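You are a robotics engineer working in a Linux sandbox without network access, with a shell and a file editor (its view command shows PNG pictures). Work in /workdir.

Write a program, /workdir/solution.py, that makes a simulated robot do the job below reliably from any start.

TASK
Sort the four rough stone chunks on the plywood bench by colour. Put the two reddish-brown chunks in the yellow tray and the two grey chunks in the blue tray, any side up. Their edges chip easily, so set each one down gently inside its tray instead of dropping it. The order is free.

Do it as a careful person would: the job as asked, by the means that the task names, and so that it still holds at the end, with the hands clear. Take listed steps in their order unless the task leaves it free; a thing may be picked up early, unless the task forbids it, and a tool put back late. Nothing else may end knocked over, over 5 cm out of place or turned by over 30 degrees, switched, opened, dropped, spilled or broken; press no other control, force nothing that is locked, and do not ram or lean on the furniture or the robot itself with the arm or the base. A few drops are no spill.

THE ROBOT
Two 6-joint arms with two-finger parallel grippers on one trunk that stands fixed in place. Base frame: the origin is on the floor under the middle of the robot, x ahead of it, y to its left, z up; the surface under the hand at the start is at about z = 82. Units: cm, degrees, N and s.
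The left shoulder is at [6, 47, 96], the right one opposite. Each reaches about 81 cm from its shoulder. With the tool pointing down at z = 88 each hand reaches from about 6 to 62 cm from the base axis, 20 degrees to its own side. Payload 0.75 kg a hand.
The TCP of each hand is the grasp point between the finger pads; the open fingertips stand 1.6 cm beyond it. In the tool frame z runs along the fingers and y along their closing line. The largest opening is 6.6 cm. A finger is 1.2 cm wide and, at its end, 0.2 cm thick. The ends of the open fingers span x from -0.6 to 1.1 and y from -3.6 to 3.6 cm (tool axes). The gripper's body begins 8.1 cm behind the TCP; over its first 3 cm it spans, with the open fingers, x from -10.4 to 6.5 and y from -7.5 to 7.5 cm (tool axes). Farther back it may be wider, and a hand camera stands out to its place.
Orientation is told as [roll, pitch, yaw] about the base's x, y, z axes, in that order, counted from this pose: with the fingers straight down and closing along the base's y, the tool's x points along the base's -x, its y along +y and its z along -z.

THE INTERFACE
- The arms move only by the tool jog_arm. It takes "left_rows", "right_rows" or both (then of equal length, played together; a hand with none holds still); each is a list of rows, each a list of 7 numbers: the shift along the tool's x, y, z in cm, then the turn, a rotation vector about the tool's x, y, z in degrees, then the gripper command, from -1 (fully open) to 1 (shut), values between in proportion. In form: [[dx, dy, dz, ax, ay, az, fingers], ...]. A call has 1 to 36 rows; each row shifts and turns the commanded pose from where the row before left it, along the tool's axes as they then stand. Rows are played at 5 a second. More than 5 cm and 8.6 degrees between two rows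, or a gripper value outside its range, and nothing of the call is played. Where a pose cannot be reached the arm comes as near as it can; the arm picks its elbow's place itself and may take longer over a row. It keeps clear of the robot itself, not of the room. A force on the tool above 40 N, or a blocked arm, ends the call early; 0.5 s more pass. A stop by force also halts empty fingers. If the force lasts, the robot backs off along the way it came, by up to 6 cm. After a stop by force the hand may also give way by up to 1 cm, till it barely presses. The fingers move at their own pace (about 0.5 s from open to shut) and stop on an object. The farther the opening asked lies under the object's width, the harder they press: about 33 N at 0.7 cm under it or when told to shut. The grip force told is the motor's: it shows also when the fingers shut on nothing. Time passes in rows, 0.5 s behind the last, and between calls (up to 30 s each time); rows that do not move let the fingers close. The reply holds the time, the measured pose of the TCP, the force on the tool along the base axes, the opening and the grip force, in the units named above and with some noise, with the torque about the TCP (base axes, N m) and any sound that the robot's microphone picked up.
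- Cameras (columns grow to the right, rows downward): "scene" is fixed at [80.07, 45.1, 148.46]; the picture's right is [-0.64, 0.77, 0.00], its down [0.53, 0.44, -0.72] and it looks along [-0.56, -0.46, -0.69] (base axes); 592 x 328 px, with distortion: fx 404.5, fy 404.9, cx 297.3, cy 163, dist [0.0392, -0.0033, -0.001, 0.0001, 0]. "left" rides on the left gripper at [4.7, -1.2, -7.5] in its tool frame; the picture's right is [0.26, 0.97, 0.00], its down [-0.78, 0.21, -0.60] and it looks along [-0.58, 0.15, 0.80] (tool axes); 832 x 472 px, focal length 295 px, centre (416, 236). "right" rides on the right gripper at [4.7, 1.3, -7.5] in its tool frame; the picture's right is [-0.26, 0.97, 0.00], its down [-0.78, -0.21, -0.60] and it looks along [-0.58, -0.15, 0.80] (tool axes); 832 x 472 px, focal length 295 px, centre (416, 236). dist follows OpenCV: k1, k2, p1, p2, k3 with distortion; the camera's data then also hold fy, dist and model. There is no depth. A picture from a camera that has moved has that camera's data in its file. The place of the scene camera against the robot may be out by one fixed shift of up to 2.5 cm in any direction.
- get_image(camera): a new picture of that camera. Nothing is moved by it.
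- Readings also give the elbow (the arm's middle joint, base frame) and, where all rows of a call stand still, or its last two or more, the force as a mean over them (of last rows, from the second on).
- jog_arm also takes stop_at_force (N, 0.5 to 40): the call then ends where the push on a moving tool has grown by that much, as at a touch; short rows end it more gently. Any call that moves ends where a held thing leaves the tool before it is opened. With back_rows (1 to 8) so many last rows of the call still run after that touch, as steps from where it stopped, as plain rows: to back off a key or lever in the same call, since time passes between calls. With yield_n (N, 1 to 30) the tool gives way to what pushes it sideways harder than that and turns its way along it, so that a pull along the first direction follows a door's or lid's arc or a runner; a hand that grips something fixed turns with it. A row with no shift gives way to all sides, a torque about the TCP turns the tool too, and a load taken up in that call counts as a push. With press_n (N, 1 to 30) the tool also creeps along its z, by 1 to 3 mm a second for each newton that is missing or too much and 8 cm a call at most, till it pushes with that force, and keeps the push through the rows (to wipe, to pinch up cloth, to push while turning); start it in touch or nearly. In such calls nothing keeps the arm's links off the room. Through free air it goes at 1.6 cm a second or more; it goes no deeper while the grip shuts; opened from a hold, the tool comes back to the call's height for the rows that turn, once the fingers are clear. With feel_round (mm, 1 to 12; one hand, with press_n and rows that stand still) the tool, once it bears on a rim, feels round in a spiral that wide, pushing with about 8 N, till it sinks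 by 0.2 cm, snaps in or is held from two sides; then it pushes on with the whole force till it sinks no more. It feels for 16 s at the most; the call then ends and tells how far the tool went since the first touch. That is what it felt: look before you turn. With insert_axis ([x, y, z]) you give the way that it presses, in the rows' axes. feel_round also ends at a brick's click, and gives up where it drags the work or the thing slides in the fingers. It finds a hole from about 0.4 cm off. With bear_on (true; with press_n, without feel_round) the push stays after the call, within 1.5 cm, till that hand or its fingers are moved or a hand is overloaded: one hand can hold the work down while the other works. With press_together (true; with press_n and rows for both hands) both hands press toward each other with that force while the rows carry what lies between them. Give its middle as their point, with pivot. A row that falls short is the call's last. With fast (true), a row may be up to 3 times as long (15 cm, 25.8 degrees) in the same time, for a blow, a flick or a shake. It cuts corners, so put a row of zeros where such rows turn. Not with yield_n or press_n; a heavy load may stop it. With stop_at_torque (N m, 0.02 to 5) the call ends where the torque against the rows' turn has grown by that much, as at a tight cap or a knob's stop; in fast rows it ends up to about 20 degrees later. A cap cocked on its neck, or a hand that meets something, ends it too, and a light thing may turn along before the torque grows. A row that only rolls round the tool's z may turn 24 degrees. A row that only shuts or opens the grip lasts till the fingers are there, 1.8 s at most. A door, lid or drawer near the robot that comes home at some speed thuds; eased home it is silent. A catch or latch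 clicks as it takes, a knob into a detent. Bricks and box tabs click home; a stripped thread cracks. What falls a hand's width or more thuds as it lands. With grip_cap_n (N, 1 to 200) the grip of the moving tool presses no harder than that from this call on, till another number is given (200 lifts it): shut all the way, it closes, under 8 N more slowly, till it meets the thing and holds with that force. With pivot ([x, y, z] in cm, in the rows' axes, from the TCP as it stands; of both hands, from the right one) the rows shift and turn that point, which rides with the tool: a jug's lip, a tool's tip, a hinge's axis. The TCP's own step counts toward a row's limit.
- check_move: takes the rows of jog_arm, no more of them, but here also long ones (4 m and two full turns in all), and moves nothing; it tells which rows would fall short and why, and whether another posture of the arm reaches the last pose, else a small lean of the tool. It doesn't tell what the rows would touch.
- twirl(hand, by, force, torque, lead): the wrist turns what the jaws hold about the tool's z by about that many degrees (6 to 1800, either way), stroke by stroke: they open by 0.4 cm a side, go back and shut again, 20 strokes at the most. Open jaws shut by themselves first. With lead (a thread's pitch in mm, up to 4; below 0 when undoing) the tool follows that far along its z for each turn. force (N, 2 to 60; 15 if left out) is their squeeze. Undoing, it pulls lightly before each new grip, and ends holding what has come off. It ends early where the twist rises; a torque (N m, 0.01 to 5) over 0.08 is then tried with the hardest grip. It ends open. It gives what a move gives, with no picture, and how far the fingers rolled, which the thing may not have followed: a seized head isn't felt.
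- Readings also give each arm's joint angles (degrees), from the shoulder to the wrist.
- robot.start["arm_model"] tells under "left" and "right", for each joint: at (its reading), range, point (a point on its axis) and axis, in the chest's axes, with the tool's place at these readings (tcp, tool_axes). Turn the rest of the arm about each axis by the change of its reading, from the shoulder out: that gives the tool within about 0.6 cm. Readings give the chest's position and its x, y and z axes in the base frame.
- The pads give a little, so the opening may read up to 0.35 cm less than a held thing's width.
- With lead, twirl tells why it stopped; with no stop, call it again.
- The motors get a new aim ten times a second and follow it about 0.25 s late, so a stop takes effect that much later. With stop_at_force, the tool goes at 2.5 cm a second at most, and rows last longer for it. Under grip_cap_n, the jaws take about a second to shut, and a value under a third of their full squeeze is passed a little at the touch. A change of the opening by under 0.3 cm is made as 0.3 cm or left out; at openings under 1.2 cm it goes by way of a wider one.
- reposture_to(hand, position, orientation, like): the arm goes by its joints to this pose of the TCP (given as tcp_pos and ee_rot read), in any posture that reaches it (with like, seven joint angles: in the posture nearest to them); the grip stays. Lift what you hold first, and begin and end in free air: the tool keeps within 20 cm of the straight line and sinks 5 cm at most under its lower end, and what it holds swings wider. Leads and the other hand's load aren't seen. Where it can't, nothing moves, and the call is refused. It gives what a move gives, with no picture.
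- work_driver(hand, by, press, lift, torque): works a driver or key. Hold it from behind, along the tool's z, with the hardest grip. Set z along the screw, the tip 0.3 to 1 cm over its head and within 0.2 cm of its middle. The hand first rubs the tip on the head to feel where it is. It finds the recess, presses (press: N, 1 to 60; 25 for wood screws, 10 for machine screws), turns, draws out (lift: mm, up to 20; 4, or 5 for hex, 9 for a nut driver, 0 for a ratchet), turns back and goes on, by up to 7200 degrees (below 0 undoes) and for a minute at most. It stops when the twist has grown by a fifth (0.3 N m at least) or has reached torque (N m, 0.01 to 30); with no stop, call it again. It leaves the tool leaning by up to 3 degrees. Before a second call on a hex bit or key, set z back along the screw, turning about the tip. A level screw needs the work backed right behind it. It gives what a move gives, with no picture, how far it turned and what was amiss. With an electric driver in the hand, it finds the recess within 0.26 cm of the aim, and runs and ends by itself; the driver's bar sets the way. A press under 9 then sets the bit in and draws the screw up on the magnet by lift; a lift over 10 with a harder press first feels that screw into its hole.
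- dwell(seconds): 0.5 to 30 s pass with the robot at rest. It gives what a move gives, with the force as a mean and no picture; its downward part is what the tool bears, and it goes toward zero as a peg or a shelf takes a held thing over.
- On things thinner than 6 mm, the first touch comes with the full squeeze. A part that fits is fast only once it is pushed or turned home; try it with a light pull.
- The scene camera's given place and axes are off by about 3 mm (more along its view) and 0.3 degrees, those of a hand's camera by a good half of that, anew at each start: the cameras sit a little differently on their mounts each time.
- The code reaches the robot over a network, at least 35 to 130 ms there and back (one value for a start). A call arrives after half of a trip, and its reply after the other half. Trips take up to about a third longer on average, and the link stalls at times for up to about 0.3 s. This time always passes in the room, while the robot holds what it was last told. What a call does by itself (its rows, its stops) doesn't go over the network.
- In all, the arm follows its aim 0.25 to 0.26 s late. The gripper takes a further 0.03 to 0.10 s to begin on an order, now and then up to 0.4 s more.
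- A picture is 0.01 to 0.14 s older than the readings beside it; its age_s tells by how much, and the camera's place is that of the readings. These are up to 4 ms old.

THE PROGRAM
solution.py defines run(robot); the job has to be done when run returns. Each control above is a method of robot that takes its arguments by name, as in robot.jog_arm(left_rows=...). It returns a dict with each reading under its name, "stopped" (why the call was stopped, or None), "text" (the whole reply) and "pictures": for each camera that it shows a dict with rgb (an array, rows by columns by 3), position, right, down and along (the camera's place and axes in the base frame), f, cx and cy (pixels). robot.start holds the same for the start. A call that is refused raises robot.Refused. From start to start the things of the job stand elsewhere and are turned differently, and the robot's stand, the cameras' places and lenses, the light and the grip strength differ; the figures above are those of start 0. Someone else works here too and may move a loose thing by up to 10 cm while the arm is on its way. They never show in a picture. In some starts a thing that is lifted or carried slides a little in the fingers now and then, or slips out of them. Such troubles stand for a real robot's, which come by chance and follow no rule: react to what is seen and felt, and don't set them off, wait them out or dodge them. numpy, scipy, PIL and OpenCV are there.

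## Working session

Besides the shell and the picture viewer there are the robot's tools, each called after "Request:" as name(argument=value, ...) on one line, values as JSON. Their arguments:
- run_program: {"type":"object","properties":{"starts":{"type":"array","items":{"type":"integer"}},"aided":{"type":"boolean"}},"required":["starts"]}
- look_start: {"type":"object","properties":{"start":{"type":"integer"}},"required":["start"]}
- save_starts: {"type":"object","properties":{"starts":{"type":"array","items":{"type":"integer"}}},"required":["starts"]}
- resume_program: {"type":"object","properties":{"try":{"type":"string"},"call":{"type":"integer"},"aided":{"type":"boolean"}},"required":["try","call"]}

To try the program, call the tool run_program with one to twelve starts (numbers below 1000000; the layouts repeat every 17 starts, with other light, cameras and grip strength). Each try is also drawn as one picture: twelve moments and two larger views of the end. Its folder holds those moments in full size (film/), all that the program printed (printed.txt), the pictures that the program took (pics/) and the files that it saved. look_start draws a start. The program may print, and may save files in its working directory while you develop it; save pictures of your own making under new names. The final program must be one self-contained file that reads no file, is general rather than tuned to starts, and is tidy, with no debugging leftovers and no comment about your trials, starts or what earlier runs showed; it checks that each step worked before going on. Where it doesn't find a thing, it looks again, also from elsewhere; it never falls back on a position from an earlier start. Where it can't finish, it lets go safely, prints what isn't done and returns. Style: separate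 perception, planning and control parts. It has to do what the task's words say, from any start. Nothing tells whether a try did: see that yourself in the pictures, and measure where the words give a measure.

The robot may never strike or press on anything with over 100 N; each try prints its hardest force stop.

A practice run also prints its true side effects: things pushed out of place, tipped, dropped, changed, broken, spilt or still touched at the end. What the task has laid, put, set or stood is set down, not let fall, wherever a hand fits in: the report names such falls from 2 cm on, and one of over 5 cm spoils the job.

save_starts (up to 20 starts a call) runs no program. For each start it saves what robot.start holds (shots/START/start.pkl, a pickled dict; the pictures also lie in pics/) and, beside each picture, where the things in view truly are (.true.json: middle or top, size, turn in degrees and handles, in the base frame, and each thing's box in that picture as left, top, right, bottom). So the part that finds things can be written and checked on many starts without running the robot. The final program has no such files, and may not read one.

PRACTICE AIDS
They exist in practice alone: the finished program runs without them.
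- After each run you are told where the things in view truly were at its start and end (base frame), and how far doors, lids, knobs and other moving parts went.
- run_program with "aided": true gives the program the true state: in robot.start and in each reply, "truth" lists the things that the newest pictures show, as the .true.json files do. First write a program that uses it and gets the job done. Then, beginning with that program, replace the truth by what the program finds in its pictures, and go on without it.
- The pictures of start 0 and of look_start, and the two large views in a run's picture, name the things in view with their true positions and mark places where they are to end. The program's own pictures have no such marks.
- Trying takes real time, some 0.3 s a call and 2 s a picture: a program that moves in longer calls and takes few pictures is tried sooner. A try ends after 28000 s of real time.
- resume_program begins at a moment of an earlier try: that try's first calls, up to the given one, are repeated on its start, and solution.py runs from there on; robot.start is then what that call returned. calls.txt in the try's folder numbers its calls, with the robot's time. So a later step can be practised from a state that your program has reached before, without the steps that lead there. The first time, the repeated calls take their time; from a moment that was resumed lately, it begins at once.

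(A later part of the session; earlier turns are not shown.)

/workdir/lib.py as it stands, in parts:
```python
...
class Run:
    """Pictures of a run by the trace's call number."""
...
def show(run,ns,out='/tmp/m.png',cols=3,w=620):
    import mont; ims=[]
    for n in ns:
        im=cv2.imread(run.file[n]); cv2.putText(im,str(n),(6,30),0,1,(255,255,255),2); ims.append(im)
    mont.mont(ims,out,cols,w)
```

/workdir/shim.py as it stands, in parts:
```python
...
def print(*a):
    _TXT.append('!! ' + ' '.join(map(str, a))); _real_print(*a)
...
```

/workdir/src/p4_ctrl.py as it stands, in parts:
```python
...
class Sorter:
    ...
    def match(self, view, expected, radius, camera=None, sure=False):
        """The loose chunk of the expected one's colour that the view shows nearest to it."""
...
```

```bash
cd /workdir && cat src/p4_ctrl.py
```

```text
# ========================================================================== control

TRAVEL_Z = 93.5              # hand and load pass over everything near the chunks
OVER_RIM_Z = 91.0
DOWN = np.array([0.0, 0.0, -1.0])
GRIP_FORCE = 30
MAX_LAG = 1.9                # in free air the hand is never so far above its command
MAX_STEPS = 120
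MAX_FAILURES = 4             # at one place on the bench


class Trouble(Exception):
    """A step did not work as planned."""


class Arm:
    """One arm with its gripper and camera."""

    def __init__(self, robot, side):
        self.robot, self.side, self.reading = robot, side, robot.start
        self.partner = None                      # the other arm
        self.reach = Reach(robot.start["arm_model"][side], np.array(robot.start["chest position"]))
        picture = robot.start["pictures"][side]
        self.tint = wood_tint(picture)
        self.aim = self.measured                 # the commanded pose
        self.opening = MAX_GAP                   # the commanded gap
        self.eye = (np.array(picture["position"]) - self.aim.position) @ self.aim.axes

    @property
    def measured(self):
        position = np.array(self.reading[f"{self.side}_tcp_pos"])
        rotation = turn("xyz", self.reading[f"{self.side}_ee_rot"])
        yaw = np.degrees(np.arctan2(rotation[1, 0] - rotation[0, 1], rotation[0, 0] + rotation[1, 1]))
        heading = self.reach.heading(position)
        tilt = Rotation.from_matrix(rotation @ turn("z", -yaw)).as_rotvec(degrees=True)[:2]
        return Pose(position, heading + (yaw - heading + 180) % 360 - 180, tilt)

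    @property
    def height(self):
        return self.reading[f"{self.side}_tcp_pos"][2]

    @property
    def gap(self):
        return self.reading[f"{self.side}_finger_gap"]

    @property
    def holding(self):
        return self.opening == 0 and self.gap > 1.8

    def look(self):
        picture = self.robot.get_image(camera=self.side)["pictures"][self.side]
        pose = self.measured
        return View(picture, self.tint, (pose.position, pose.axes, self.gap, self.holding))

    def look_at(self, target, yaw, height, slope):
        self.travel(viewpoint(self.reach, self.eye, Pose.of(target, yaw), height, slope))
        return self.look()

    def _jog(self, poses, **options):
        """Go through the poses, one row each; returns why the call was stopped, if it was."""
        held, rows = self.holding, []
        for before, after in zip([self.aim] + poses, poses):
            twist = Rotation.from_matrix(before.axes.T @ after.axes).as_rotvec(degrees=True)
            row = np.r_[(after.position - before.position) @ before.axes, twist, 1 - 2 * self.opening / MAX_GAP]
            rows.append(row.tolist())
        try:
            self.reading = self.robot.jog_arm(**{f"{self.side}_rows": rows}, **options)
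        except self.robot.Refused as refusal:
            raise Trouble(f"a move of the {self.side} arm was refused: {refusal}") from refusal
        self.aim, self.partner.reading = poses[-1], self.reading
        if self.reading["stopped"]:              # a stop leaves both arms commanded where they are
            self.aim, self.partner.aim = self.measured, self.partner.measured
        if held and not self.holding:
            raise Trouble("the chunk slipped out of the fingers")
        return self.reading["stopped"]

    def move(self, pose, step=3.0):
        """Go straight to the pose, leaning the hand as far as it takes to reach it."""
        start, pose = self.aim, self.reach.fitted(pose)
        turning = abs(pose.yaw - start.yaw) + distance(pose.tilt, start.tilt)
        count = int(max(distance(pose.position, start.position) / step, turning / 8)) + 1
        path = [start.towards(pose, k / count) for k in range(1, count + 1)] + [pose]
        for first in range(0, len(path), 36):
            stopped = self._jog(path[first:first + 36])
            if stopped:
                raise Trouble(f"the {self.side} arm was stopped: {stopped}")

    def rise(self, height=TRAVEL_Z):
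        if self.aim.position[2] < height - 0.6:
            self.move(self.aim.raised_to(height), step=2.0)

    def travel(self, pose):
        self.rise()
        if not self.holding:
            self.opening = MAX_GAP
        self.move(pose)

    def park(self):
        position = self.reach.shoulder * [1, 0.9, 1] + [24, 0, 10]
        if distance(self.aim.position, position) > 1:
            self.travel(Pose.of(position, 0.0))

    def set_gap(self, opening):
        self.opening = float(np.clip(opening, 0, MAX_GAP))
        self._jog([self.aim] * 2, grip_cap_n=GRIP_FORCE)

    def feel_down(self, pose, way, lowest):
        """Step along the way toward the pose till something bears the hand, or down to lowest.

        Friction in the joints drowns a light touch in the force readings, so a touch is told by
        the hand ceasing to follow. Returns whether there was one.
        """
        def on_way(z):
            return pose.shifted(way * (z - pose.position[2]) / way[2])

        pose = replace(pose, tilt=self.reach.fitted(on_way(self.aim.position[2])).tilt)
        pose = self.reach.fitted(pose)
        self.move(on_way(self.aim.position[2]), step=1.5)
        following, stalls = False, 0
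        while self.height > lowest:
            before = self.height
            step = np.clip((before - pose.position[2] - 0.5) / 2, 0.25, 0.25 if stalls else 1.0)
            stopped = self._jog([on_way(self.aim.position[2] - step)])
            share = (before - self.height) / step
            following = following or share > 0.6
            stalls = stalls + 1 if following and share < 0.35 else 0
            if stopped or stalls == 2 or self.height - self.aim.position[2] > MAX_LAG:
                self._jog([self.aim.shifted(-0.6 * way)])
                return True
        return False

    def let_go(self):
        """Open just enough to leave the chunk where it lies, and draw the fingers off it."""
        self.set_gap(self.gap + RELEASE_OPENING)
        self.rise()


class World:
    """What is known of the trays and the chunks."""

    def __init__(self):
        self.trays = {}                          # by the colour of the chunks that belong in them
        self.lost = set(TRAY_FOR)                # trays that have to be searched for
        self.located = set()                     # trays that a hand has seen from near
        self.checked = set()                     # trays looked into since the last grasp
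        self.settled = {colour: [] for colour in TRAY_FOR}       # chunks set down in their tray
        self.loose = []                          # all other chunks
        self.on_bench = []                       # points known to lie over the bench
        self.mirages = []                        # places where a close look found no chunk
        self.failures = []                       # places where a chunk could not be taken

    def missing(self, colour):
        return CHUNKS_PER_TRAY - len(self.settled[colour])

    def done(self):
        return all(colour in self.checked and self.missing(colour) <= 0 for colour in TRAY_FOR)

    def chunks(self):
        return self.loose + [chunk for chunks in self.settled.values() for chunk in chunks]

    def obstacles(self, chunk):
        """The trays, and the chunks other than this one."""
        return list(self.trays.values()), [other for other in self.chunks() if distance(other.centre, chunk.centre) > 3]

    def is_settled(self, chunk):
        return any(distance(chunk.centre, other.centre) < 3.2 for other in self.settled[chunk.colour])

    def in_a_tray(self, chunk):
        return any(tray.holds(chunk) for tray in self.trays.values())

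    def forget(self, chunk, radius=4.5):
        self.loose = [other for other in self.loose
                      if other.colour != chunk.colour or distance(other.centre, chunk.centre) > radius]

    def remember(self, chunks):
        for chunk in chunks:
            self.forget(chunk)
        self.loose += [chunk for chunk in chunks if not self.is_settled(chunk)]

    def remember_tray(self, colour, tray):
        if colour in self.trays:
            self.settled[colour] = [self.trays[colour].carries(chunk, tray) for chunk in self.settled[colour]]
        self.trays[colour] = tray
        self.lost.discard(colour)

    def doubt_tray(self, colour):
        self.located.discard(colour)
        self.checked.discard(colour)


class Sorter:
    """Looks for trays and chunks and moves the chunks one by one."""

    def __init__(self, robot):
        self.robot, self.world = robot, World()
        self.arms = left, right = Arm(robot, "left"), Arm(robot, "right")
        left.partner, right.partner = right, left
        self.scene_tint = wood_tint(robot.start["pictures"]["scene"])

    def arm_at(self, point):
        return min(self.arms, key=lambda arm: distance(arm.reach.shoulder[:2], point))

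    def use(self, arm):
        """Get every other arm out of the way."""
        for other in self.arms:
            if other is not arm:
                other.park()
        return arm

    # ---- looking

    def scene_view(self):
        return View(self.robot.get_image(camera="scene")["pictures"]["scene"], self.scene_tint)

    def survey(self):
        """Take rough places of trays and chunks from the scene camera."""
        world = self.world
        self.use(None)
        view = self.scene_view()
        chunks = [chunk for chunk in view.chunks() if all(distance(chunk.centre, p) > 3 for p in world.mirages)]
        for colour in TRAY_FOR:
            fit = fit_tray([view], TRAY_FOR[colour])
            if fit:
                chunks = [chunk for chunk in chunks if fit.tray.depth_inside(chunk.centre) < 0]
                if colour in world.lost or distance(fit.tray.centre, world.trays[colour].centre) > 5:
                    world.remember_tray(colour, fit.tray)
                    world.doubt_tray(colour)
        for colour in TRAY_FOR:
            world.remember([chunk for chunk in chunks if chunk.colour == colour][:world.missing(colour)])

    def scan(self, point):
        """Look over one part of the bench with a hand."""
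        world, point = self.world, np.array(point, float)
        view = self.use(self.arm_at(point)).look_at(at_height(point, CHUNK_Z), 0.0, height=104, slope=0.35)
        for colour in list(world.lost):
            fit = fit_tray([view], TRAY_FOR[colour])
            if fit:
                world.remember_tray(colour, fit.tray)
        world.remember([chunk for chunk in view.chunks() if not chunk.in_tray and distance(chunk.centre, point) < 22])

    def inspect_tray(self, colour):
        """Look into a tray with an empty hand: where it stands and what lies in it."""
        world = self.world
        for _ in range(3):
            tray = world.trays[colour]
            arm = self.use(self.arm_at(tray.centre))
            tray = replace(tray, yaw=nearest_half_turn(tray.yaw, arm.reach.heading(tray.centre)))
            view = arm.look_at(at_height(tray.centre, RIM_Z), tray.yaw, height=100, slope=0.42)
            fit = fit_tray([view], tray.colour, tray)
            if fit is None:
                world.lost.add(colour)
                world.doubt_tray(colour)
                raise Trouble(f"the {tray.colour} tray is not where it was")
            world.remember_tray(colour, fit.tray)
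            if distance(fit.tray.centre, tray.centre) < 4 and abs(nearest_half_turn(fit.tray.yaw - tray.yaw, 0)) < 20:
                break
        chunks = [chunk for chunk in view.chunks(fit.camera) if fit.tray.depth_inside(chunk.centre) > -6]
        world.settled[colour] = [chunk for chunk in chunks
                                 if chunk.colour == colour and fit.tray.holds(chunk) and world.is_settled(chunk)]
        world.loose = [chunk for chunk in world.loose if not fit.tray.holds(chunk)]
        world.remember(chunks)
        world.on_bench += list((fit.tray.corners() + 3 * fit.tray.centre) / 4)
        world.located.add(colour)
        world.checked.add(colour)

    def match(self, view, expected, radius, camera=None, sure=False):
        """The loose chunk of the expected one's colour that the view shows nearest to it."""
        world = self.world
        chunks = [chunk for chunk in view.chunks(camera, expected if sure else None)
                  if distance(chunk.centre, expected.centre) < 14]
        near = [chunk for chunk in chunks if chunk.colour == expected.colour and not world.is_settled(chunk)
                and distance(chunk.centre, expected.centre) < radius]
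        found = min(near, key=lambda chunk: distance(chunk.centre, expected.centre), default=None)
        world.remember([chunk for chunk in chunks if chunk is found or chunk.whole and not chunk.in_tray])
        return found

    def find_chunk(self, arm, chunk):
        """Look at a chunk from above and behind, so that what stands round it shows too."""
        world = self.world
        for _ in range(3):
            expected = chunk
            view = arm.look_at(at_height(chunk.centre, CHUNK_Z), arm.reach.heading(chunk.centre), height=98, slope=0.42)
            world.forget(expected, 0.1)
            chunk = self.match(view, expected, 12)
            if chunk and chunk.in_tray:
                colour = min(world.trays, key=lambda colour: distance(world.trays[colour].centre, chunk.centre))
                fit = fit_tray([view], TRAY_FOR[colour], world.trays[colour])
                if fit:
                    world.remember_tray(colour, fit.tray)
                    world.forget(chunk, 0.1)
                    chunk = self.match(view, expected, 12, fit.camera)
            if chunk is None:
                world.mirages.append(expected.centre)
                world.checked.clear()
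                raise Trouble("no chunk lies where one was expected")
            if chunk.whole and distance(chunk.centre, expected.centre) < 4.5:
                break
        world.on_bench.append(chunk.centre)
        return view, chunk

    def find_tray(self, arm, colour, grasp):
        """With a chunk in the hand only the tray's near end shows: see it from two heights."""
        for _ in range(6):
            views = []
            for height, slope in ((96.5, 0.14), (OVER_RIM_Z, 0.1)):
                tray = self.world.trays[colour]
                end = at_height(tray.centre - TRAY_SIZE[0] / 2 * direction(tray.yaw), RIM_Z)
                pose = viewpoint(arm.reach, arm.eye, Pose.of(end, tray.yaw, grasp.pitch, grasp.roll), height, slope)
                (arm.move if views else arm.travel)(pose)
                views.append(arm.look())
                fit = fit_tray(views, tray.colour, tray)
                if fit is None or fit.doubt > 2.5:
                    self.relocate_tray(arm, colour, fit)
                    break
                self.world.remember_tray(colour, fit.tray)
                if distance(fit.tray.centre, tray.centre) > 3:
                    break
            else:
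                return views, fit
        raise Trouble(f"the {TRAY_FOR[colour]} tray was not found")

    def relocate_tray(self, arm, colour, fit):
        """The tray's end did not show: look again from higher up and with the scene camera."""
        tray = self.world.trays[colour]
        if fit is None:
            arm.rise(104)
            fit = fit_tray([arm.look()], tray.colour, tray) or fit_tray([self.scene_view()], tray.colour, tray)
        if fit:
            back = 4 * (fit.doubt > 2.5) * direction(fit.tray.yaw)
            self.world.remember_tray(colour, replace(fit.tray, centre=fit.tray.centre - back))

    def find_stopover(self, arm, owner, chunk, grasp):
        """Choose a free place on the bench, look at it, and choose again by what is seen."""
        plan = partial(plan_stopover, arm.reach, owner.reach, chunk, grasp, *self.world.obstacles(chunk),
                       convex_hull(np.array(self.world.on_bench)))
        place = plan()
        if place is None:
            raise Trouble("no place on the bench lies within reach of both hands")
        return plan(arm.look_at(at_height(place[0], CHUNK_Z), arm.reach.heading(place[0]), height=102, slope=0.35))

    # ---- taking

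    def line_up(self, arm, chunk, grasp, floor):
        """Close in on the chunk along the fingers' line; returns it, the grasping pose and the way."""
        sightings = []
        for above in (14.5, 7.2):
            attitude = Pose.of(at_height(chunk.centre, floor + CHUNK_HEIGHT / 2), grasp.yaw, grasp.pitch, grasp.roll)
            arm.move(viewpoint(arm.reach, PAD, attitude, floor + above, slope=0.0))
            view = arm.look()
            chunk = self.match(view, chunk, 3.0, sure=True)
            if chunk is None:
                raise Trouble("the chunk is no longer where it was")
            sightings.append((view, chunk))
        found = triangulate(sightings)
        if found is None:
            raise Trouble("the chunk has moved between two looks")
        skew, centre = found
        pose = grasp.pose(centre, floor=floor)
        return replace(chunk, centre=centre), replace(pose, tilt=pose.tilt - skew), pose.axes[:, 2]

    def pick(self, arm, chunk, grasp):
        """Grasp the chunk; returns the TCP's height over the floor that it lies on."""
        floor = BENCH_Z + TRAY_WALL * self.world.in_a_tray(chunk)
        chunk, pose, way = self.line_up(arm, chunk, grasp, floor)
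        self.world.checked.clear()
        arm.opening = grasp.opening
        arm.feel_down(pose, way, lowest=pose.position[2] + 0.45)
        if arm.height > pose.position[2] + 1.1:
            raise Trouble("a finger came down on something")
        if self.match(arm.look(), chunk, 1.6, sure=True) is None:
            raise Trouble("the chunk is not between the fingers")
        arm.set_gap(0)
        if not arm.holding or arm.gap < grasp.width - 1.5:
            arm.set_gap(grasp.opening)
            raise Trouble("the fingers did not close on the chunk")
        self.world.forget(chunk, 3.0)
        return arm.height - floor

    # ---- setting down

    def lower(self, arm, pose):
        """Lower the held chunk until it rests, at about this pose."""
        if not arm.feel_down(pose, DOWN, lowest=pose.position[2] - 1.8):
            raise Trouble("nothing was felt where the chunk should come to rest")
        if arm.height > pose.position[2] + 1.6:
            raise Trouble("the chunk came down on something")

    def put_in_tray(self, arm, chunk, grasp, grip_height):
        world, colour = self.world, chunk.colour
        views, fit = self.find_tray(arm, colour, grasp)
        for _ in range(3):
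            inside = [other for other in world.chunks() if fit.tray.depth_inside(other.centre) > 0]
            place = plan_set_down(arm.reach, fit.tray, grasp, arm.gap, inside, last=world.missing(colour) == 1)
            if place is None:
                world.loose, world.settled[colour] = world.loose + world.settled[colour], []
                raise Trouble("what lies in the tray leaves no room")
            pose = grasp.pose(*place)
            pose = replace(pose, tilt=pose.tilt - fit.skew[:2])
            if distance(pose.position[:2], arm.measured.position[:2]) < 1.5:
                break
            arm.move(pose.raised_to(OVER_RIM_Z))
            views.append(arm.look())
            fit = fit_tray(views, fit.tray.colour, fit.tray)
            if fit is None:
                raise Trouble("the tray has moved")
            world.remember_tray(colour, fit.tray)
        self.lower(arm, pose.raised_to(BENCH_Z + TRAY_WALL + grip_height))
        fit = fit_tray([arm.look()], fit.tray.colour, fit.tray)
        if fit is None or fit.tray.depth_inside(place[0]) < 1.5:
            raise Trouble("the tray is not round the chunk")
        arm.let_go()
        world.settled[colour].append(replace(chunk, centre=place[0], shape=grasp.shape @ flat_turn(place[1]).T))

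    def put_on_bench(self, arm, chunk, grasp, grip_height, spot, yaw):
        pose = grasp.pose(spot, yaw)
        arm.travel(pose.raised_to(TRAVEL_Z))
        arm.move(pose.raised_to(OVER_RIM_Z))
        self.lower(arm, pose.raised_to(BENCH_Z + grip_height))
        arm.let_go()

    # ---- the job

    def owner(self, chunk):
        return self.arm_at(self.world.trays[chunk.colour].centre)

    def carrier(self, chunk):
        """The arm that is to take the chunk, and whether it can bring it right into the tray."""
        if self.owner(chunk).reach.pitch_needed(chunk.centre) <= MAX_TRAY_PITCH - 3:
            return self.owner(chunk), True
        return self.arm_at(chunk.centre), False

    def next_chunk(self):
        """The loose chunk that is easiest to bring to its tray."""
        world = self.world

        def effort(chunk):
            failures = sum(distance(chunk.centre, place) < 4 for place in world.failures)
            pitch = self.owner(chunk).reach.pitch_needed(chunk.centre)
            return failures, not world.in_a_tray(chunk), pitch // 8, chunk.colour, pitch

        wanted = [chunk for chunk in world.loose if chunk.colour not in world.lost and world.missing(chunk.colour) > 0]
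        return min((chunk for chunk in wanted if effort(chunk)[0] < MAX_FAILURES), key=effort, default=None)

    def move_chunk(self, chunk):
        """Bring a chunk into its tray or, if it lies too far for that, nearer to the tray's arm."""
        world = self.world
        arm = self.use(self.carrier(chunk)[0])
        view, chunk = self.find_chunk(arm, chunk)
        carrier, direct = self.carrier(chunk)
        if carrier is not arm:
            return
        world.failures.append(chunk.centre)
        grasp = plan_grasp(arm.reach, chunk, MAX_TRAY_PITCH if direct else MAX_PITCH, view, *world.obstacles(chunk))
        if grasp is None:
            raise Trouble("the chunk is out of reach")
        stopover = None if direct else self.find_stopover(arm, self.owner(chunk), chunk, grasp)
        load = arm, chunk, grasp, self.pick(arm, chunk, grasp)
        world.failures.pop()

        deliver = partial(self.put_in_tray, *load) if direct else partial(self.put_on_bench, *load, *stopover)
        spots = np.linspace(chunk.centre, np.mean(world.on_bench, axis=0), 4)
        for put in [deliver, deliver] + [partial(self.put_on_bench, *load, spot, grasp.yaw) for spot in spots]:
            try:
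                put()
                break
            except Trouble as trouble:
                print(trouble)
                if not arm.holding:
                    break
        if arm.holding:
            with suppress(Trouble):
                arm.feel_down(arm.aim.raised_to(CHUNK_Z), DOWN, lowest=BENCH_Z)
            arm.let_go()
        world.remember([replace(chunk, centre=arm.measured.position[:2])])
        if direct:
            world.located.discard(chunk.colour)

    def sort(self):
        world = self.world
        searches = [self.survey] + [partial(self.scan, point) for point in
                                    itertools.product((42, 54, 33), (8, -8, 24, -24, 42, -42))]
        untried = 2 * searches
        for _ in range(MAX_STEPS):
            chunk = self.next_chunk()
            due = sorted(set(TRAY_FOR) - world.lost - (world.located if chunk else world.checked))
            try:
                if due:
                    self.inspect_tray(min(due, key=lambda colour: colour in world.located))
                elif chunk:
                    self.move_chunk(chunk)
                    untried = 2 * searches
                elif untried and not world.done():
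                    untried.pop(0)()
                else:
                    return
            except Trouble as trouble:
                print(trouble)


def run(robot):
    sorter = Sorter(robot)
    sorter.sort()
    try:
        sorter.use(None)
    except Trouble as trouble:
        print(trouble)
    for colour, tray in TRAY_FOR.items():
        count = len(sorter.world.settled[colour])
        outcome = "Done" if count >= CHUNKS_PER_TRAY and colour in sorter.world.checked else "Not done"
        print(f"{outcome}: {count} of {CHUNKS_PER_TRAY} {colour} chunks are known to lie in the {tray} tray.")
```

```bash
cd /workdir && cat shim.py desc.py tr.sh ed.py lib.py && ls runs && python desc.py runs/011_*
```

```text
# ---------------------------------------------------------------- development shim
import pickle as _pk, time as _tm, traceback as _tb
np.set_printoptions(precision=2, suppress=True, linewidth=200)
_LOG, _TXT, _AIM = [], [], [0]
_jog0 = Arm._jog
def _jog1(self, poses, **k):
    _AIM[0] = poses[-1].position
    return _jog0(self, poses, **k)
Arm._jog = _jog1
_real_run, _real_print = run, print
def print(*a):
    _TXT.append('!! ' + ' '.join(map(str, a))); _real_print(*a)
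def _t(*a): _TXT.append(' '.join(map(str, a)))
class _Spy:
    def __init__(s, r): s.r = r; s.start = r.start; s.Refused = r.Refused; s.n = 0; s.truth = r.start.get('truth')
    def __getattr__(s, name):
        def f(**k):
            r = getattr(s.r, name)(**k); s.n += 1
            _LOG.append((s.n, name, k, {a: ({c: {x: y for x, y in p.items() if x != 'rgb'} for c, p in b.items()} if a == 'pictures' else b) for a, b in r.items()}))
            if name == 'jog_arm':
                h = 'left' if 'left_rows' in k else 'right'
                _t(f"  {s.n} t{r['time_s']} {h[0]} n{len(k[h+'_rows'])}", r[h+'_tcp_pos'], r[h+'_ee_rot'], 'lag', np.array(r[h+'_tcp_pos']) - _AIM[0], 'F', r[h+'_ft_force'], 'gap', r[h+'_finger_gap'], r[h+'_gripper_force'], (r['stopped'] or '')[:150], *[f'{a}={b}' for a, b in r.items() if 'sound' in a])
            else: _t(f'  {s.n} pic', k.get('camera'))
            return r
        return f
def _short(x):
    if isinstance(x, Chunk): return f'<{x.colour} {x.centre} w{int(x.whole)} t{int(x.in_tray)} s{x.score:.2f} a{polygon_area(x.shape):.0f}>'
    if isinstance(x, Tray): return f'<{x.colour} {x.centre} {x.yaw % 180:.0f}>'
    if isinstance(x, TrayFit): return f'{_short(x.tray)} skew {x.skew} doubt {x.doubt:.2f}'
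    if isinstance(x, Grasp): return f'<grasp yaw {x.yaw:.0f} p {x.pitch} r {x.roll} w {x.width:.2f} o {x.opening:.2f}>'
    if isinstance(x, Pose): return f'<{x.position} {x.yaw:.0f} {x.tilt}>'
    if isinstance(x, (list, tuple)): return '[' + ', '.join(map(_short, x)) + ']'
    if isinstance(x, float): return f'{x:.2f}'
    if isinstance(x, (View, Camera, Arm, Sorter, Reach)): return '.'
    return str(x)
def _wrap(owner, name, args=False):
    f = owner[name] if isinstance(owner, dict) else getattr(owner, name)
    def g(*a, **k):
        if args: _t('>>', name, _short(a[1:]))
        t = _tm.process_time(); r = f(*a, **k); t = _tm.process_time() - t
        if not args or r is not None: _t('    ', name, '->', _short(r), f'({t:.1f}s)' if t > .5 else '')
        return r
    if isinstance(owner, dict): owner[name] = g
    else: setattr(owner, name, g)
for _n in ('fit_tray', 'triangulate', 'plan_grasp', 'plan_set_down', 'plan_stopover'): _wrap(globals(), _n)
_wrap(View, 'chunks')
for _n in ('survey', 'scan', 'inspect_tray', 'move_chunk', 'put_in_tray', 'put_on_bench'): _wrap(Sorter, _n, True)
_wrap(Arm, 'feel_down', True)
def run(robot):
    try: _real_run(_Spy(robot))
    except Exception: print(_tb.format_exc())
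    finally:
        open('trace.txt', 'w').write('\n'.join(_TXT) + '\n')
        _pk.dump(({k: v for k, v in robot.start.items()}, _LOG), open('log.pkl', 'wb'))
import re,sys
for d in sys.argv[1:]:
    L=open(f'/workdir/runs/{d}/trace.txt').read().split('\n'); out=[]
    for i,l in enumerate(L):
        if l.startswith('>> feel_down'):
            z0=float(re.search(r'<\[(.*?)\]',l).group(1).split()[2]); tilt=re.search(r'\] -?\d+ \[(.*?)\]',l).group(1).split(); tilt=(float(tilt[0])**2+float(tilt[1])**2)**.5
            rows=[]
            for m in L[i+1:]:
                g=re.match(r'\s+(\d+) t\S+ (\w) n\d+ \[(.*?)\].*lag \[(.*?)\] F \[(.*?)\] gap (\S+) (\S+)',m)
                if not g: break
                rows.append((int(g[1]),g[2],[float(x) for x in g[3].split(',')],[float(x) for x in g[4].split()],[float(x) for x in g[5].split(',')],float(g[7])))
            if not rows: continue
            hi=[r[4][2] for r in rows if r[2][2]>z0+1.0]
            out.append(f"{'set' if rows[0][5]>5 else 'pick'}{rows[0][0]}{rows[0][1]} p{tilt:.0f} dz{rows[-1][2][2]-z0:+.1f} F{max(r[4][2] for r in rows):.0f}/{max(hi or [0]):.0f} xy{(rows[-1][3][0]**2+rows[-1][3][1]**2)**.5:.1f}")
    print(d,' | '.join(out))
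#!/bin/bash
# compact trace: tr.sh dir [from] [to]  (drops single-row steps and long tails)
grep -v " n1 " runs/$1/trace.txt | grep -v "chunks -> \[\]" | sed -e 's/ lag \[[^]]*\]//' -e 's/ F \[[^]]*\]//' -e 's/  */ /g' | cut -c1-${W:-190} | sed -n "${2:-1},${3:-9999}p"
class F:
    def __init__(s,n): s.p='/workdir/src/'+n+'.py' if '/' not in n else n; s.s=open(s.p).read()
    def rep(s,a,b,n=1):
        assert s.s.count(a)==n,(s.s.count(a),a)
        s.s=s.s.replace(a,b); return s
    def between(s,a,b,new):
        i=s.s.index(a); j=s.s.index(b,i) if b else len(s.s); s.s=s.s[:i]+new+s.s[j:]; return s
    def __enter__(s): return s
    def __exit__(s,t,*a):
        if t is None: open(s.p,'w').write(s.s)
import glob,types,sys,numpy as np
np.set_printoptions(precision=2,suppress=True,linewidth=220)
def source(): return ''.join(open(f).read() for f in sorted(glob.glob('/workdir/src/p*.py')))
def load():
    src=source()
    m=types.ModuleType('S');sys.modules['S']=m
    open('/tmp/S.py','w').write(src)
    exec(compile(src,'/tmp/S.py','exec'),m.__dict__);return m
S=load()
R0=np.diag([-1.,1.,-1.])
def hand(r,h,holding=False): return np.array(r[h+'_tcp_pos']),S.turn('xyz',r[h+'_ee_rot'])@R0,r[h+'_finger_gap'],holding
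import pickle,cv2,os
class Run:
    """Pictures of a run by the trace's call number."""
    def __init__(s,d):
        s.d='/workdir/runs/'+d; s.start,s.log=pickle.load(open(s.d+'/log.pkl','rb'))
        files=sorted((f for f in glob.glob(s.d+'/pics/*.png') if not os.path.basename(f).startswith('000')),key=lambda f:int(os.path.basename(f).split('_')[0]))
        gets=[e for e in s.log if e[1]=='get_image']; assert len(files)==len(gets),(len(files),len(gets))
        s.file={e[0]:f for e,f in zip(gets,files)}; s.e={e[0]:e for e in s.log}
        s.tint={c:S.wood_tint(s.start['pictures'][c]) for c in ('left','right','scene')}
    def cam(s,n): return s.e[n][2]['camera']
    def pic(s,n): return dict(s.e[n][3]['pictures'][s.cam(n)],rgb=cv2.imread(s.file[n])[...,::-1].copy())
    def last(s,n,h):
        for m in range(n,0,-1):
            if h+'_rows' in s.e[m][2]: return s.e[m]
    def holding(s,n):
        h=s.cam(n); e=h!='scene' and s.last(n,h)
        return bool(e) and e[2][h+'_rows'][-1][6]==1 and e[3][h+'_finger_gap']>1.8
    def view(s,n):
        h=s.cam(n)
        return S.View(s.pic(n),s.tint[h],None if h=='scene' else hand(s.last(n,h)[3],h,s.holding(n)))
    def truth(s,n): return s.e[n][3].get('truth')
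def show(run,ns,out='/tmp/m.png',cols=3,w=620):
    import mont; ims=[]
    for n in ns:
        im=cv2.imread(run.file[n]); cv2.putText(im,str(n),(6,30),0,1,(255,255,255),2); ims.append(im)
    mont.mont(ims,out,cols,w)
002_start0
006_start0
007_start13
008_start1
009_start1
010_start0
010_start2
010_start5
010_start6
011_start10
011_start12
011_start16
011_start3
011_start6
011_start9Traceback (most recent call last):
  File "/workdir/desc.py", line 3, in <module>
    L=open(f'/workdir/runs/{d}/trace.txt').read().split('\n'); out=[]
      ~~~~^^^^^^^^^^^^^^^^^^^^^^^^^^^^^^^^
FileNotFoundError: [Errno 2] No such file or directory: '/workdir/runs/runs/011_start10/trace.txt'
```

```bash
cd /workdir && python desc.py $(cd runs; ls -d 011_*) && cat > stall.py <<'E'
import re,sys
for d in sys.argv[1:]:
    L=open(f'/workdir/runs/{d}/trace.txt').read().split('\n')
    for i,l in enumerate(L):
        if l.startswith('>> feel_down'):
            z0=float(re.search(r'<\[(.*?)\]',l).group(1).split()[2])
            rows=[]
            for m in L[i+1:]:
                g=re.match(r'\s+(\d+) t\S+ (\w) n(\d+) \[(.*?)\].*lag \[(.*?)\] F \[(.*?)\] gap (\S+) (\S+)',m)
                if not g: break
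                rows.append((int(g[1]),int(g[3]),float(g[4].split(',')[2]),float(g[5].split()[2]),float(g[6].split(',')[2]),float(g[8])))
            if rows: print(d[4:],'set ' if rows[0][5]>5 else 'pick',rows[0][0],' '.join(f"{r[2]-z0:.2f}/{r[3]:.2f}/{r[4]:.0f}" for r in rows))
E
python stall.py $(cd runs; ls -d 011_*) | grep set | cut -c1-260
```

```text
011_start10 pick16r p1 dz+0.4 F7/6 xy0.4 | set34r p1 dz+0.2 F13/5 xy0.2 | pick60l p4 dz+0.4 F6/6 xy0.2 | set79l p3 dz-0.1 F15/5 xy0.3 | pick109l p7 dz+0.3 F5/5 xy0.2 | set128l p4 dz-0.1 F21/6 xy0.3 | pick157l p23 dz+0.3 F4/2 xy0.2 | set172l p24 dz-0.0 F9/5 xy0.2 | pick196r p7 dz+0.4 F6/6 xy0.2 | set214r p9 dz+0.1 F11/6 xy0.3
011_start12 pick16r p4 dz+0.4 F6/6 xy0.3 | set34r p4 dz+0.1 F14/5 xy0.3 | pick60l p1 dz+0.2 F6/6 xy0.3 | set79l p2 dz-0.1 F18/5 xy0.3 | pick107l p13 dz+0.3 F5/5 xy0.2 | set125l p13 dz+0.0 F14/6 xy0.4 | pick155r p31 dz+0.4 F2/2 xy0.1 | set168r p30 dz+0.1 F8/5 xy0.2 | pick190r p4 dz+0.4 F7/7 xy0.2 | set206r p4 dz+0.3 F11/5 xy0.4
011_start16 pick16r p3 dz+0.2 F6/6 xy0.2 | set35r p4 dz+0.2 F12/5 xy0.4 | pick61l p1 dz+0.4 F6/6 xy0.2 | set79l p1 dz+0.0 F15/6 xy0.2 | pick104l p4 dz+0.3 F6/6 xy0.2 | set120l p3 dz-0.1 F18/6 xy0.4 | pick147r p17 dz+0.3 F4/4 xy0.2 | set165r p13 dz+0.0 F11/6 xy0.3
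011_start3 pick16r p2 dz+0.3 F7/7 xy0.2 | set34r p2 dz-0.1 F15/6 xy0.5 | pick60r p3 dz+0.3 F7/7 xy0.3 | set79r p1 dz+1.0 F18/8 xy0.5 | pick102l p0 dz+0.4 F7/7 xy0.2 | set120l p1 dz-0.0 F17/6 xy0.4 | pick146l p0 dz+0.2 F8/6 xy0.2 | pick167l p0 dz+0.3 F6/6 xy0.2 | set184l p1 dz-0.0 F17/6 xy0.3
011_start6 pick15l p1 dz+0.1 F6/6 xy0.2 | set34l p1 dz+0.0 F18/5 xy0.3 | pick60l p1 dz+0.4 F6/6 xy0.4 | set78l p1 dz-0.1 F18/6 xy0.4 | pick105r p8 dz+0.3 F6/6 xy0.2 | set123r p6 dz+0.1 F14/5 xy0.4 | pick152l p25 dz+0.3 F4/4 xy0.2 | set166l p24 dz+4.9 F4/4 xy0.0 | set174l p24 dz-0.0 F10/6 xy0.3 | pick199r p6 dz+0.4 F6/6 xy0.1 | set215r p4 dz-0.1 F11/6 xy0.3
011_start9 pick16r p2 dz+0.3 F7/7 xy0.3 | set34r p3 dz+0.0 F12/6 xy0.4 | pick60l p2 dz+0.3 F6/6 xy0.2 | set79l p1 dz-0.2 F16/6 xy0.6 | pick113r p23 dz+0.4 F4/4 xy0.2 | set130r p20 dz-0.1 F10/6 xy0.2 | pick159l p2 dz+0.3 F11/6 xy0.4 | set178l p1 dz-0.1 F18/6 xy0.3
start10 set  34 6.87/0.10/0 5.94/0.17/4 4.88/0.11/4 3.95/0.18/4 2.99/0.22/4 2.45/0.68/5 1.46/0.66/4 0.89/0.57/5 0.66/0.59/4 0.49/0.67/4 0.25/0.68/6 0.24/0.92/11 0.23/1.16/13 0.24/0.57/5
start10 set  79 6.74/0.00/4 6.16/0.42/4 5.19/0.45/5 4.28/0.54/3 3.23/0.49/5 2.29/0.55/4 1.39/0.55/4 0.94/0.54/5 0.55/0.40/3 0.39/0.49/6 0.14/0.49/5 -0.07/0.53/5 -0.10/0.75/10 -0.12/0.98/15 -0.10/0.40/5
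start10 set  128 6.93/0.20/2 6.17/0.44/5 5.20/0.47/4 4.19/0.46/4 3.23/0.50/5 2.21/0.48/5 1.37/0.49/6 0.91/0.47/5 0.63/0.44/6 0.44/0.50/4 0.20/0.51/5 0.01/0.57/6 -0.12/0.69/11 -0.14/0.92/18 -0.15/1.16/21 -0.14/0.57/10
start10 set  172 5.44/-1.49/-1 4.94/-0.99/1 4.61/-0.32/2 3.93/0.00/3 3.35/0.42/3 2.34/0.41/5 1.42/0.41/4 1.00/0.45/4 0.61/0.31/4 0.45/0.40/4 0.18/0.38/3 0.01/0.46/7 0.00/0.70/6 -0.02/0.93/9 -0.02/0.33/5
start10 set  214 5.38/-1.23/-1 4.82/-0.79/-1 4.20/-0.41/1 3.93/0.32/4 3.73/0.37/3 3.12/0.76/5 2.08/0.72/5 1.38/0.81/6 0.93/0.80/5 0.72/0.84/5 0.40/0.77/5 0.18/0.80/6 0.10/0.97/7 0.09/1.21/11 0.09/0.61/3
start12 set  34 6.77/0.13/-1 6.19/0.55/4 5.21/0.57/5 4.21/0.57/5 3.17/0.53/4 2.18/0.54/4 1.35/0.55/4 0.95/0.58/5 0.59/0.47/4 0.43/0.56/4 0.20/0.58/4 0.15/0.78/10 0.10/0.97/14 0.10/0.38/5
start12 set  79 7.03/0.20/-4 6.32/0.49/5 5.47/0.64/4 4.35/0.52/4 3.43/0.60/4 2.48/0.65/4 1.53/0.69/5 0.92/0.60/4 0.55/0.48/4 0.37/0.55/4 0.19/0.62/4 0.07/0.75/6 0.04/0.97/7 -0.08/1.10/13 -0.08/1.35/15 -0.10/1.58/18 -0.10/0.98/9
start12 set  125 6.82/0.24/-1 6.25/0.67/5 5.26/0.68/5 4.20/0.62/6 3.29/0.71/5 2.33/0.75/5 1.38/0.71/5 0.91/0.68/4 0.58/0.60/5 0.39/0.66/5 0.17/0.69/6 0.15/0.92/8 0.04/1.06/11 0.04/1.31/12 0.05/1.57/14 0.05/0.97/6
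start12 set  168 6.24/-0.50/1 5.90/0.16/4 5.31/0.57/5 4.27/0.53/5 3.28/0.54/5 2.27/0.53/4 1.42/0.56/5 0.88/0.48/4 0.61/0.47/4 0.35/0.45/4 0.14/0.50/4 0.10/0.70/6 0.07/0.92/8 0.06/0.31/2
start12 set  206 6.83/0.16/-2 6.22/0.55/5 5.24/0.57/5 4.18/0.51/5 3.19/0.52/5 2.17/0.50/4 1.34/0.50/4 0.86/0.44/5 0.67/0.50/4 0.41/0.49/5 0.36/0.69/8 0.29/0.88/11 0.27/0.25/2
start16 set  35 6.99/0.09/-4 6.39/0.49/5 5.51/0.61/5 4.60/0.70/5 3.51/0.61/5 2.56/0.66/5 1.53/0.63/5 0.99/0.60/6 0.78/0.64/5 0.47/0.58/4 0.27/0.63/8 0.25/0.86/10 0.22/1.08/12 0.23/0.49/4
start16 set  79 6.62/-0.07/-2 6.01/0.32/6 4.93/0.24/5 4.03/0.34/6 3.03/0.34/5 2.09/0.40/6 1.28/0.39/4 0.87/0.37/5 0.60/0.34/6 0.42/0.42/5 0.15/0.39/5 0.07/0.56/9 0.04/0.78/15 0.05/0.20/3
start16 set  120 6.77/0.07/-2 6.20/0.50/5 5.30/0.60/5 4.25/0.55/5 3.22/0.52/6 2.24/0.54/5 1.42/0.59/6 0.91/0.54/6 0.66/0.54/5 0.34/0.47/6 0.15/0.53/6 -0.02/0.61/11 -0.02/0.86/14 -0.06/1.07/18 -0.07/0.46/4
start16 set  165 6.32/-0.20/2 5.99/0.47/5 5.05/0.53/6 4.07/0.55/6 3.01/0.49/6 2.01/0.49/5 1.36/0.59/6 0.90/0.56/5 0.67/0.59/5 0.34/0.50/4 0.05/0.47/5 0.03/0.70/8 0.02/0.94/11 0.02/0.34/2
start3 set  34 6.92/0.20/3 6.38/0.66/5 5.58/0.86/6 4.61/0.89/6 3.53/0.81/4 2.45/0.73/5 1.42/0.67/5 0.90/0.62/5 0.62/0.59/5 0.47/0.69/5 0.28/0.75/6 -0.06/0.66/8 -0.07/0.89/14 -0.09/1.12/15 -0.08/0.54/5
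start3 set  79 7.11/0.36/3 6.53/0.78/5 5.60/0.85/6 4.62/0.87/5 3.62/0.87/5 2.59/0.84/5 1.55/0.80/5 1.03/0.81/8 0.99/1.03/13 0.96/1.25/18 0.97/0.66/4
start3 set  120 6.90/0.23/1 6.23/0.56/5 5.15/0.48/6 4.23/0.56/6 3.32/0.65/4 2.31/0.64/6 1.40/0.64/5 0.88/0.56/5 0.68/0.61/6 0.39/0.57/5 0.29/0.72/6 -0.05/0.63/6 -0.05/0.88/13 -0.06/1.12/17 -0.05/0.53/8
start3 set  184 7.02/0.28/-3 6.57/0.83/6 5.56/0.82/6 4.60/0.86/6 3.59/0.85/5 2.61/0.87/6 1.57/0.83/6 1.06/0.85/6 0.79/0.86/6 0.49/0.81/6 0.17/0.75/6 -0.02/0.80/10 -0.03/1.05/13 -0.03/1.30/17 -0.03/0.70/6
start6 set  34 6.60/-0.36/0 6.09/0.13/3 5.51/0.55/5 4.50/0.54/5 3.54/0.58/4 2.55/0.59/4 1.55/0.59/4 0.94/0.51/5 0.71/0.53/6 0.42/0.48/4 0.23/0.55/5 0.00/0.57/9 0.00/0.82/13 -0.01/1.06/18 0.00/0.47/7
start6 set  78 6.83/0.12/-3 6.16/0.45/3 5.26/0.55/6 4.21/0.50/5 3.27/0.56/5 2.24/0.53/5 1.42/0.58/4 0.92/0.54/5 0.66/0.53/4 0.47/0.59/6 0.18/0.55/6 0.00/0.62/10 -0.01/0.86/13 -0.05/1.07/18 -0.06/0.46/7
start6 set  123 7.01/0.35/-2 6.43/0.77/4 5.43/0.77/3 4.34/0.68/5 3.36/0.70/4 2.41/0.75/4 1.45/0.75/5 1.00/0.77/4 0.79/0.81/5 0.56/0.83/5 0.21/0.73/5 0.10/0.87/10 0.09/1.11/10 0.10/1.37/14 0.11/0.78/5
start6 set  166 5.92/-0.99/2 5.27/-0.64/3 4.99/0.08/4 4.98/0.32/4 4.91/-0.35/-2
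start6 set  174 6.23/-0.68/2 5.62/-0.29/3 5.34/0.43/5 5.11/0.45/4 4.17/0.51/6 3.20/0.54/5 2.15/0.49/4 1.35/0.51/5 0.95/0.54/5 0.79/0.63/5 0.46/0.55/5 0.17/0.51/5 -0.02/0.57/7 -0.02/0.82/8 -0.01/1.08/10 -0.01/0.48/5
start6 set  215 7.06/0.40/-2 6.42/0.76/4 5.45/0.79/5 4.52/0.86/6 3.48/0.82/5 2.50/0.84/4 1.48/0.82/5 0.95/0.78/4 0.70/0.78/5 0.46/0.79/5 0.19/0.77/4 -0.03/0.80/6 -0.04/1.04/9 -0.12/1.21/11 -0.12/0.61/2
start9 set  34 6.70/0.00/-4 6.15/0.45/4 5.19/0.49/6 4.19/0.49/5 3.21/0.51/6 2.36/0.66/5 1.48/0.71/4 0.91/0.63/5 0.63/0.60/4 0.35/0.57/5 0.07/0.54/5 0.03/0.75/9 0.02/0.99/12 0.02/0.39/3
start9 set  79 6.77/0.03/-4 6.29/0.55/5 5.27/0.53/6 4.27/0.53/6 3.25/0.51/6 2.24/0.50/6 1.42/0.55/6 0.86/0.45/6 0.66/0.50/5 0.37/0.46/6 0.11/0.45/6 -0.13/0.46/8 -0.15/0.69/11 -0.20/0.89/16 -0.19/0.30/3
start9 set  130 6.41/0.04/-2 6.07/0.70/6 5.05/0.68/6 4.03/0.66/6 2.97/0.60/6 1.94/0.57/5 1.14/0.49/6 0.77/0.44/6 0.57/0.49/5 0.41/0.58/6 0.16/0.58/5 -0.09/0.58/5 -0.14/0.78/7 -0.12/1.05/10 -0.13/0.44/2
start9 set  178 6.68/-0.06/-4 6.15/0.41/5 5.21/0.47/6 4.23/0.49/5 3.15/0.41/6 2.12/0.38/6 1.36/0.43/6 0.84/0.34/5 0.65/0.40/5 0.48/0.48/5 0.21/0.46/5 -0.08/0.42/5 -0.14/0.61/12 -0.14/0.86/18 -0.13/0.27/4
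```

```bash
cd /workdir && ./tr.sh 011_start3 28 75; cat runs/011_start3/printed.txt
```

```text
 14 t23.7 r n4 [41.29, -2.49, 90.01] [-0.7, -0.5, 117.5] gap 6.6 0.1 
 15 pic right
 chunks -> [<grey [41.68 -3.22] w1 t0 s0.16 a18>, <red [44.11 7.31] w0 t0 s0.09 a12>] 
 triangulate -> [[-0.73 -1.91], [41.89 -3.3 ]] 
>> feel_down [<[41.8 -3.12 83.6 ] 118 [0.73 1.91]>, [ 0. 0. -1.]]
 16 t24.8 r n2 [41.69, -2.88, 89.54] [0.9, -1.4, 117.4] gap 6.6 0.1 
 feel_down -> False 
 25 pic right
 chunks -> [<grey [41.84 -3.04] w1 t0 s0.13 a19>] 
 26 t32.2 r n2 [41.77, -2.93, 83.88] [0.9, -1.8, 117.4] gap 4.36 32.9 
>> put_in_tray [., <grey [41.09 -2.8 ] w1 t0 s0.18 a17>, <grasp yaw 118 p 0.0 r 0 w 4.46 o 6.60>, 1.88]
 27 t34.1 r n7 [41.66, -3.18, 91.28] [2.7, -1.0, 117.7] gap 4.36 33.4 
 28 t36.5 r n9 [35.66, -24.83, 95.84] [0.9, 0.9, 58.7] gap 4.36 32.4 
 29 pic right
 fit_tray -> <blue [ 37.96 -21.63] 58> skew [-1.11 0.32 0. ] doubt 0.67 
 30 t38.0 r n3 [35.88, -24.79, 91.71] [0.1, -1.1, 58.4] gap 4.33 32.6 
 31 pic right
 fit_tray -> <blue [ 38.64 -21.43] 57> skew [-0.1 -2.61 -0.15] doubt 0.27 (0.5s)
 plan_set_down -> [[ 40.36 -18.73], 57.45] 
 32 t40.0 r n4 [40.61, -18.61, 91.22] [2.3, 1.0, 57.4] gap 4.33 32.4 
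 33 pic right
 fit_tray -> <blue [ 38.68 -21.6 ] 56> skew [-0.59 -2.2 -1.77] doubt 0.09 (0.8s)
 plan_set_down -> [[ 40.47 -18.95], 55.82] 
>> feel_down [<[ 40.59 -18.78 84.28] 56 [0.59 2.2 ]>, [ 0. 0. -1.]]
 34 t41.9 r n2 [40.76, -18.5, 91.2] [2.5, 0.4, 56.3] gap 4.33 31.9 
 feel_down -> True 
 49 pic right
 fit_tray -> <blue [ 38.77 -21.95] 58> skew [-1.41 -2.21 -0.03] doubt 0.25 
 50 t54.6 r n2 [40.97, -18.48, 84.19] [2.1, -0.6, 55.9] gap 5.43 0.1 
 51 t56.4 r n6 [40.5, -18.84, 92.13] [3.2, 2.3, 56.2] gap 5.43 0.0 
>> inspect_tray [grey]
 52 t57.9 r n5 [36.69, -25.32, 99.5] [0.8, 0.6, 55.8] gap 6.6 0.1 
 53 pic right
 fit_tray -> <blue [ 38.63 -21.23] 58> skew [-0.1 -2.47 -0.04] doubt 0.36 
 chunks -> [<grey [ 40.33 -18.01] w1 t1 s0.18 a19>, <red [44.73 8.75] w0 t0 s0.14 a16>] 
>> move_chunk [<grey [33.36 -7.53] w1 t0 s0.11 a18>]
 54 t60.2 r n7 [30.8, -11.47, 98.37] [0.1, -0.8, 55.5] gap 6.6 0.0 
 55 pic right
 chunks -> [<grey [32.91 -6.95] w1 t0 s0.18 a17>, <red [43.72 7.49] w1 t0 s0.18 a16>, <grey [ 39.82 -18.42] w1 t1 s0.18 a19>, <red [32.21 -0.04] w0 t0 s0.17 a16>] 
 plan_grasp -> <grasp yaw 110 p 0.0 r 0 w 4.97 o 6.60> 
 56 t62.7 r n8 [32.74, -6.92, 97.0] [-0.5, -0.3, 109.9] gap 6.6 0.0 
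 57 pic right
 chunks -> [<red [32.43 -0.21] w1 t0 s0.17 a17>, <grey [33.16 -7.2 ] w1 t0 s0.16 a18>] 
 58 t64.2 r n4 [33.15, -6.81, 90.11] [-1.0, -0.6, 110.2] gap 6.6 0.0 
 59 pic right
 chunks -> [<red [32.77 -0.22] w1 t0 s0.16 a19>, <grey [33.53 -7.31] w1 t0 s0.14 a19>] 
 triangulate -> [[-0.84 -2.78], [33.85 -7.4 ]] 
>> feel_down [<[33.78 -7.21 83.6 ] 110 [0.84 2.78]>, [ 0. 0. -1.]]
the chunk slipped out of the fingers
Done: 2 of 2 red chunks are known to lie in the yellow tray.
Done: 2 of 2 grey chunks are known to lie in the blue tray.
```

```bash
cd /workdir && ./tr.sh 011_start3 76 105; python - <<'E'
from lib import *
r=Run('011_start3')
ns=[n for n in r.file if 68<=n<=96]
print(ns)
show(r,ns[:6])
E
```

```text
 60 t65.3 r n2 [33.75, -7.34, 89.64] [2.0, -2.1, 110.2] gap 6.6 0.0 
 feel_down -> False 
 70 pic right
 chunks -> [<red [33.36 0.3 ] w1 t0 s0.16 a20>, <grey [33.84 -7.1 ] w0 t0 s0.10 a17>] 
 71 t73.5 r n2 [34.01, -6.98, 83.85] [1.4, -2.2, 110.2] gap 5.31 33.0 
>> put_in_tray [., <grey [32.91 -6.95] w1 t0 s0.18 a17>, <grasp yaw 110 p 0.0 r 0 w 4.97 o 6.60>, 1.85]
 72 t76.0 r n7 [33.81, -7.49, 91.79] [4.2, -0.3, 110.1] gap 5.45 32.6 
 73 t78.1 r n8 [35.85, -25.83, 96.01] [0.8, 0.7, 58.4] gap 5.45 32.2 
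 74 pic right
 fit_tray -> <blue [ 37.88 -20.96] 57> skew [ 1.23 1.37 -0.02] doubt 0.51 
 75 t79.6 r n3 [36.06, -24.54, 92.0] [0.0, -1.3, 57.6] gap 5.45 32.5 
 76 pic right
 fit_tray -> <blue [ 38.43 -21.47] 56> skew [ 0.1 -0.76 -1.17] doubt 0.20 (0.5s)
 plan_set_down -> [[ 37.21 -23.3 ], 96.31] (0.5s)
 77 t82.5 r n6 [37.02, -23.34, 91.32] [0.6, -0.2, 96.2] gap 5.45 32.3 
 78 pic right
 fit_tray -> <blue [ 38.52 -21.89] 53> skew [-0.05 -0.73 -4.71] doubt 0.09 (0.8s)
 plan_set_down -> [[ 37.19 -23.65], 92.88] (0.5s)
>> feel_down [<[ 37.18 -23.45 84.25] 93 [0.05 0.73]>, [ 0. 0. -1.]]
 79 t85.0 r n2 [37.16, -23.36, 91.36] [0.7, -0.6, 93.2] gap 5.45 32.2 
 feel_down -> True 
 90 pic right
 fit_tray -> <blue [ 38.69 -22.02] 57> skew [-1.75 -2.39 -0.06] doubt 0.10 
 91 t94.6 r n2 [37.52, -23.13, 85.23] [-0.2, -1.1, 93.0] gap 6.51 0.1 
 92 t96.3 r n6 [36.92, -23.69, 92.64] [2.2, 0.4, 93.0] gap 6.51 0.0 
>> inspect_tray [grey]
 93 t98.3 r n7 [35.96, -25.46, 98.99] [1.0, 1.1, 53.3] gap 6.51 0.0 
 94 pic right
 fit_tray -> <blue [ 38.59 -21.27] 58> skew [-0.42 -2.42 -0.08] doubt 0.37 
 chunks -> [<grey [ 37.31 -24.46] w1 t1 s0.18 a18>, <grey [ 40.31 -18.04] w1 t1 s0.18 a18>] 
[70, 74, 76, 78, 90, 94]
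```

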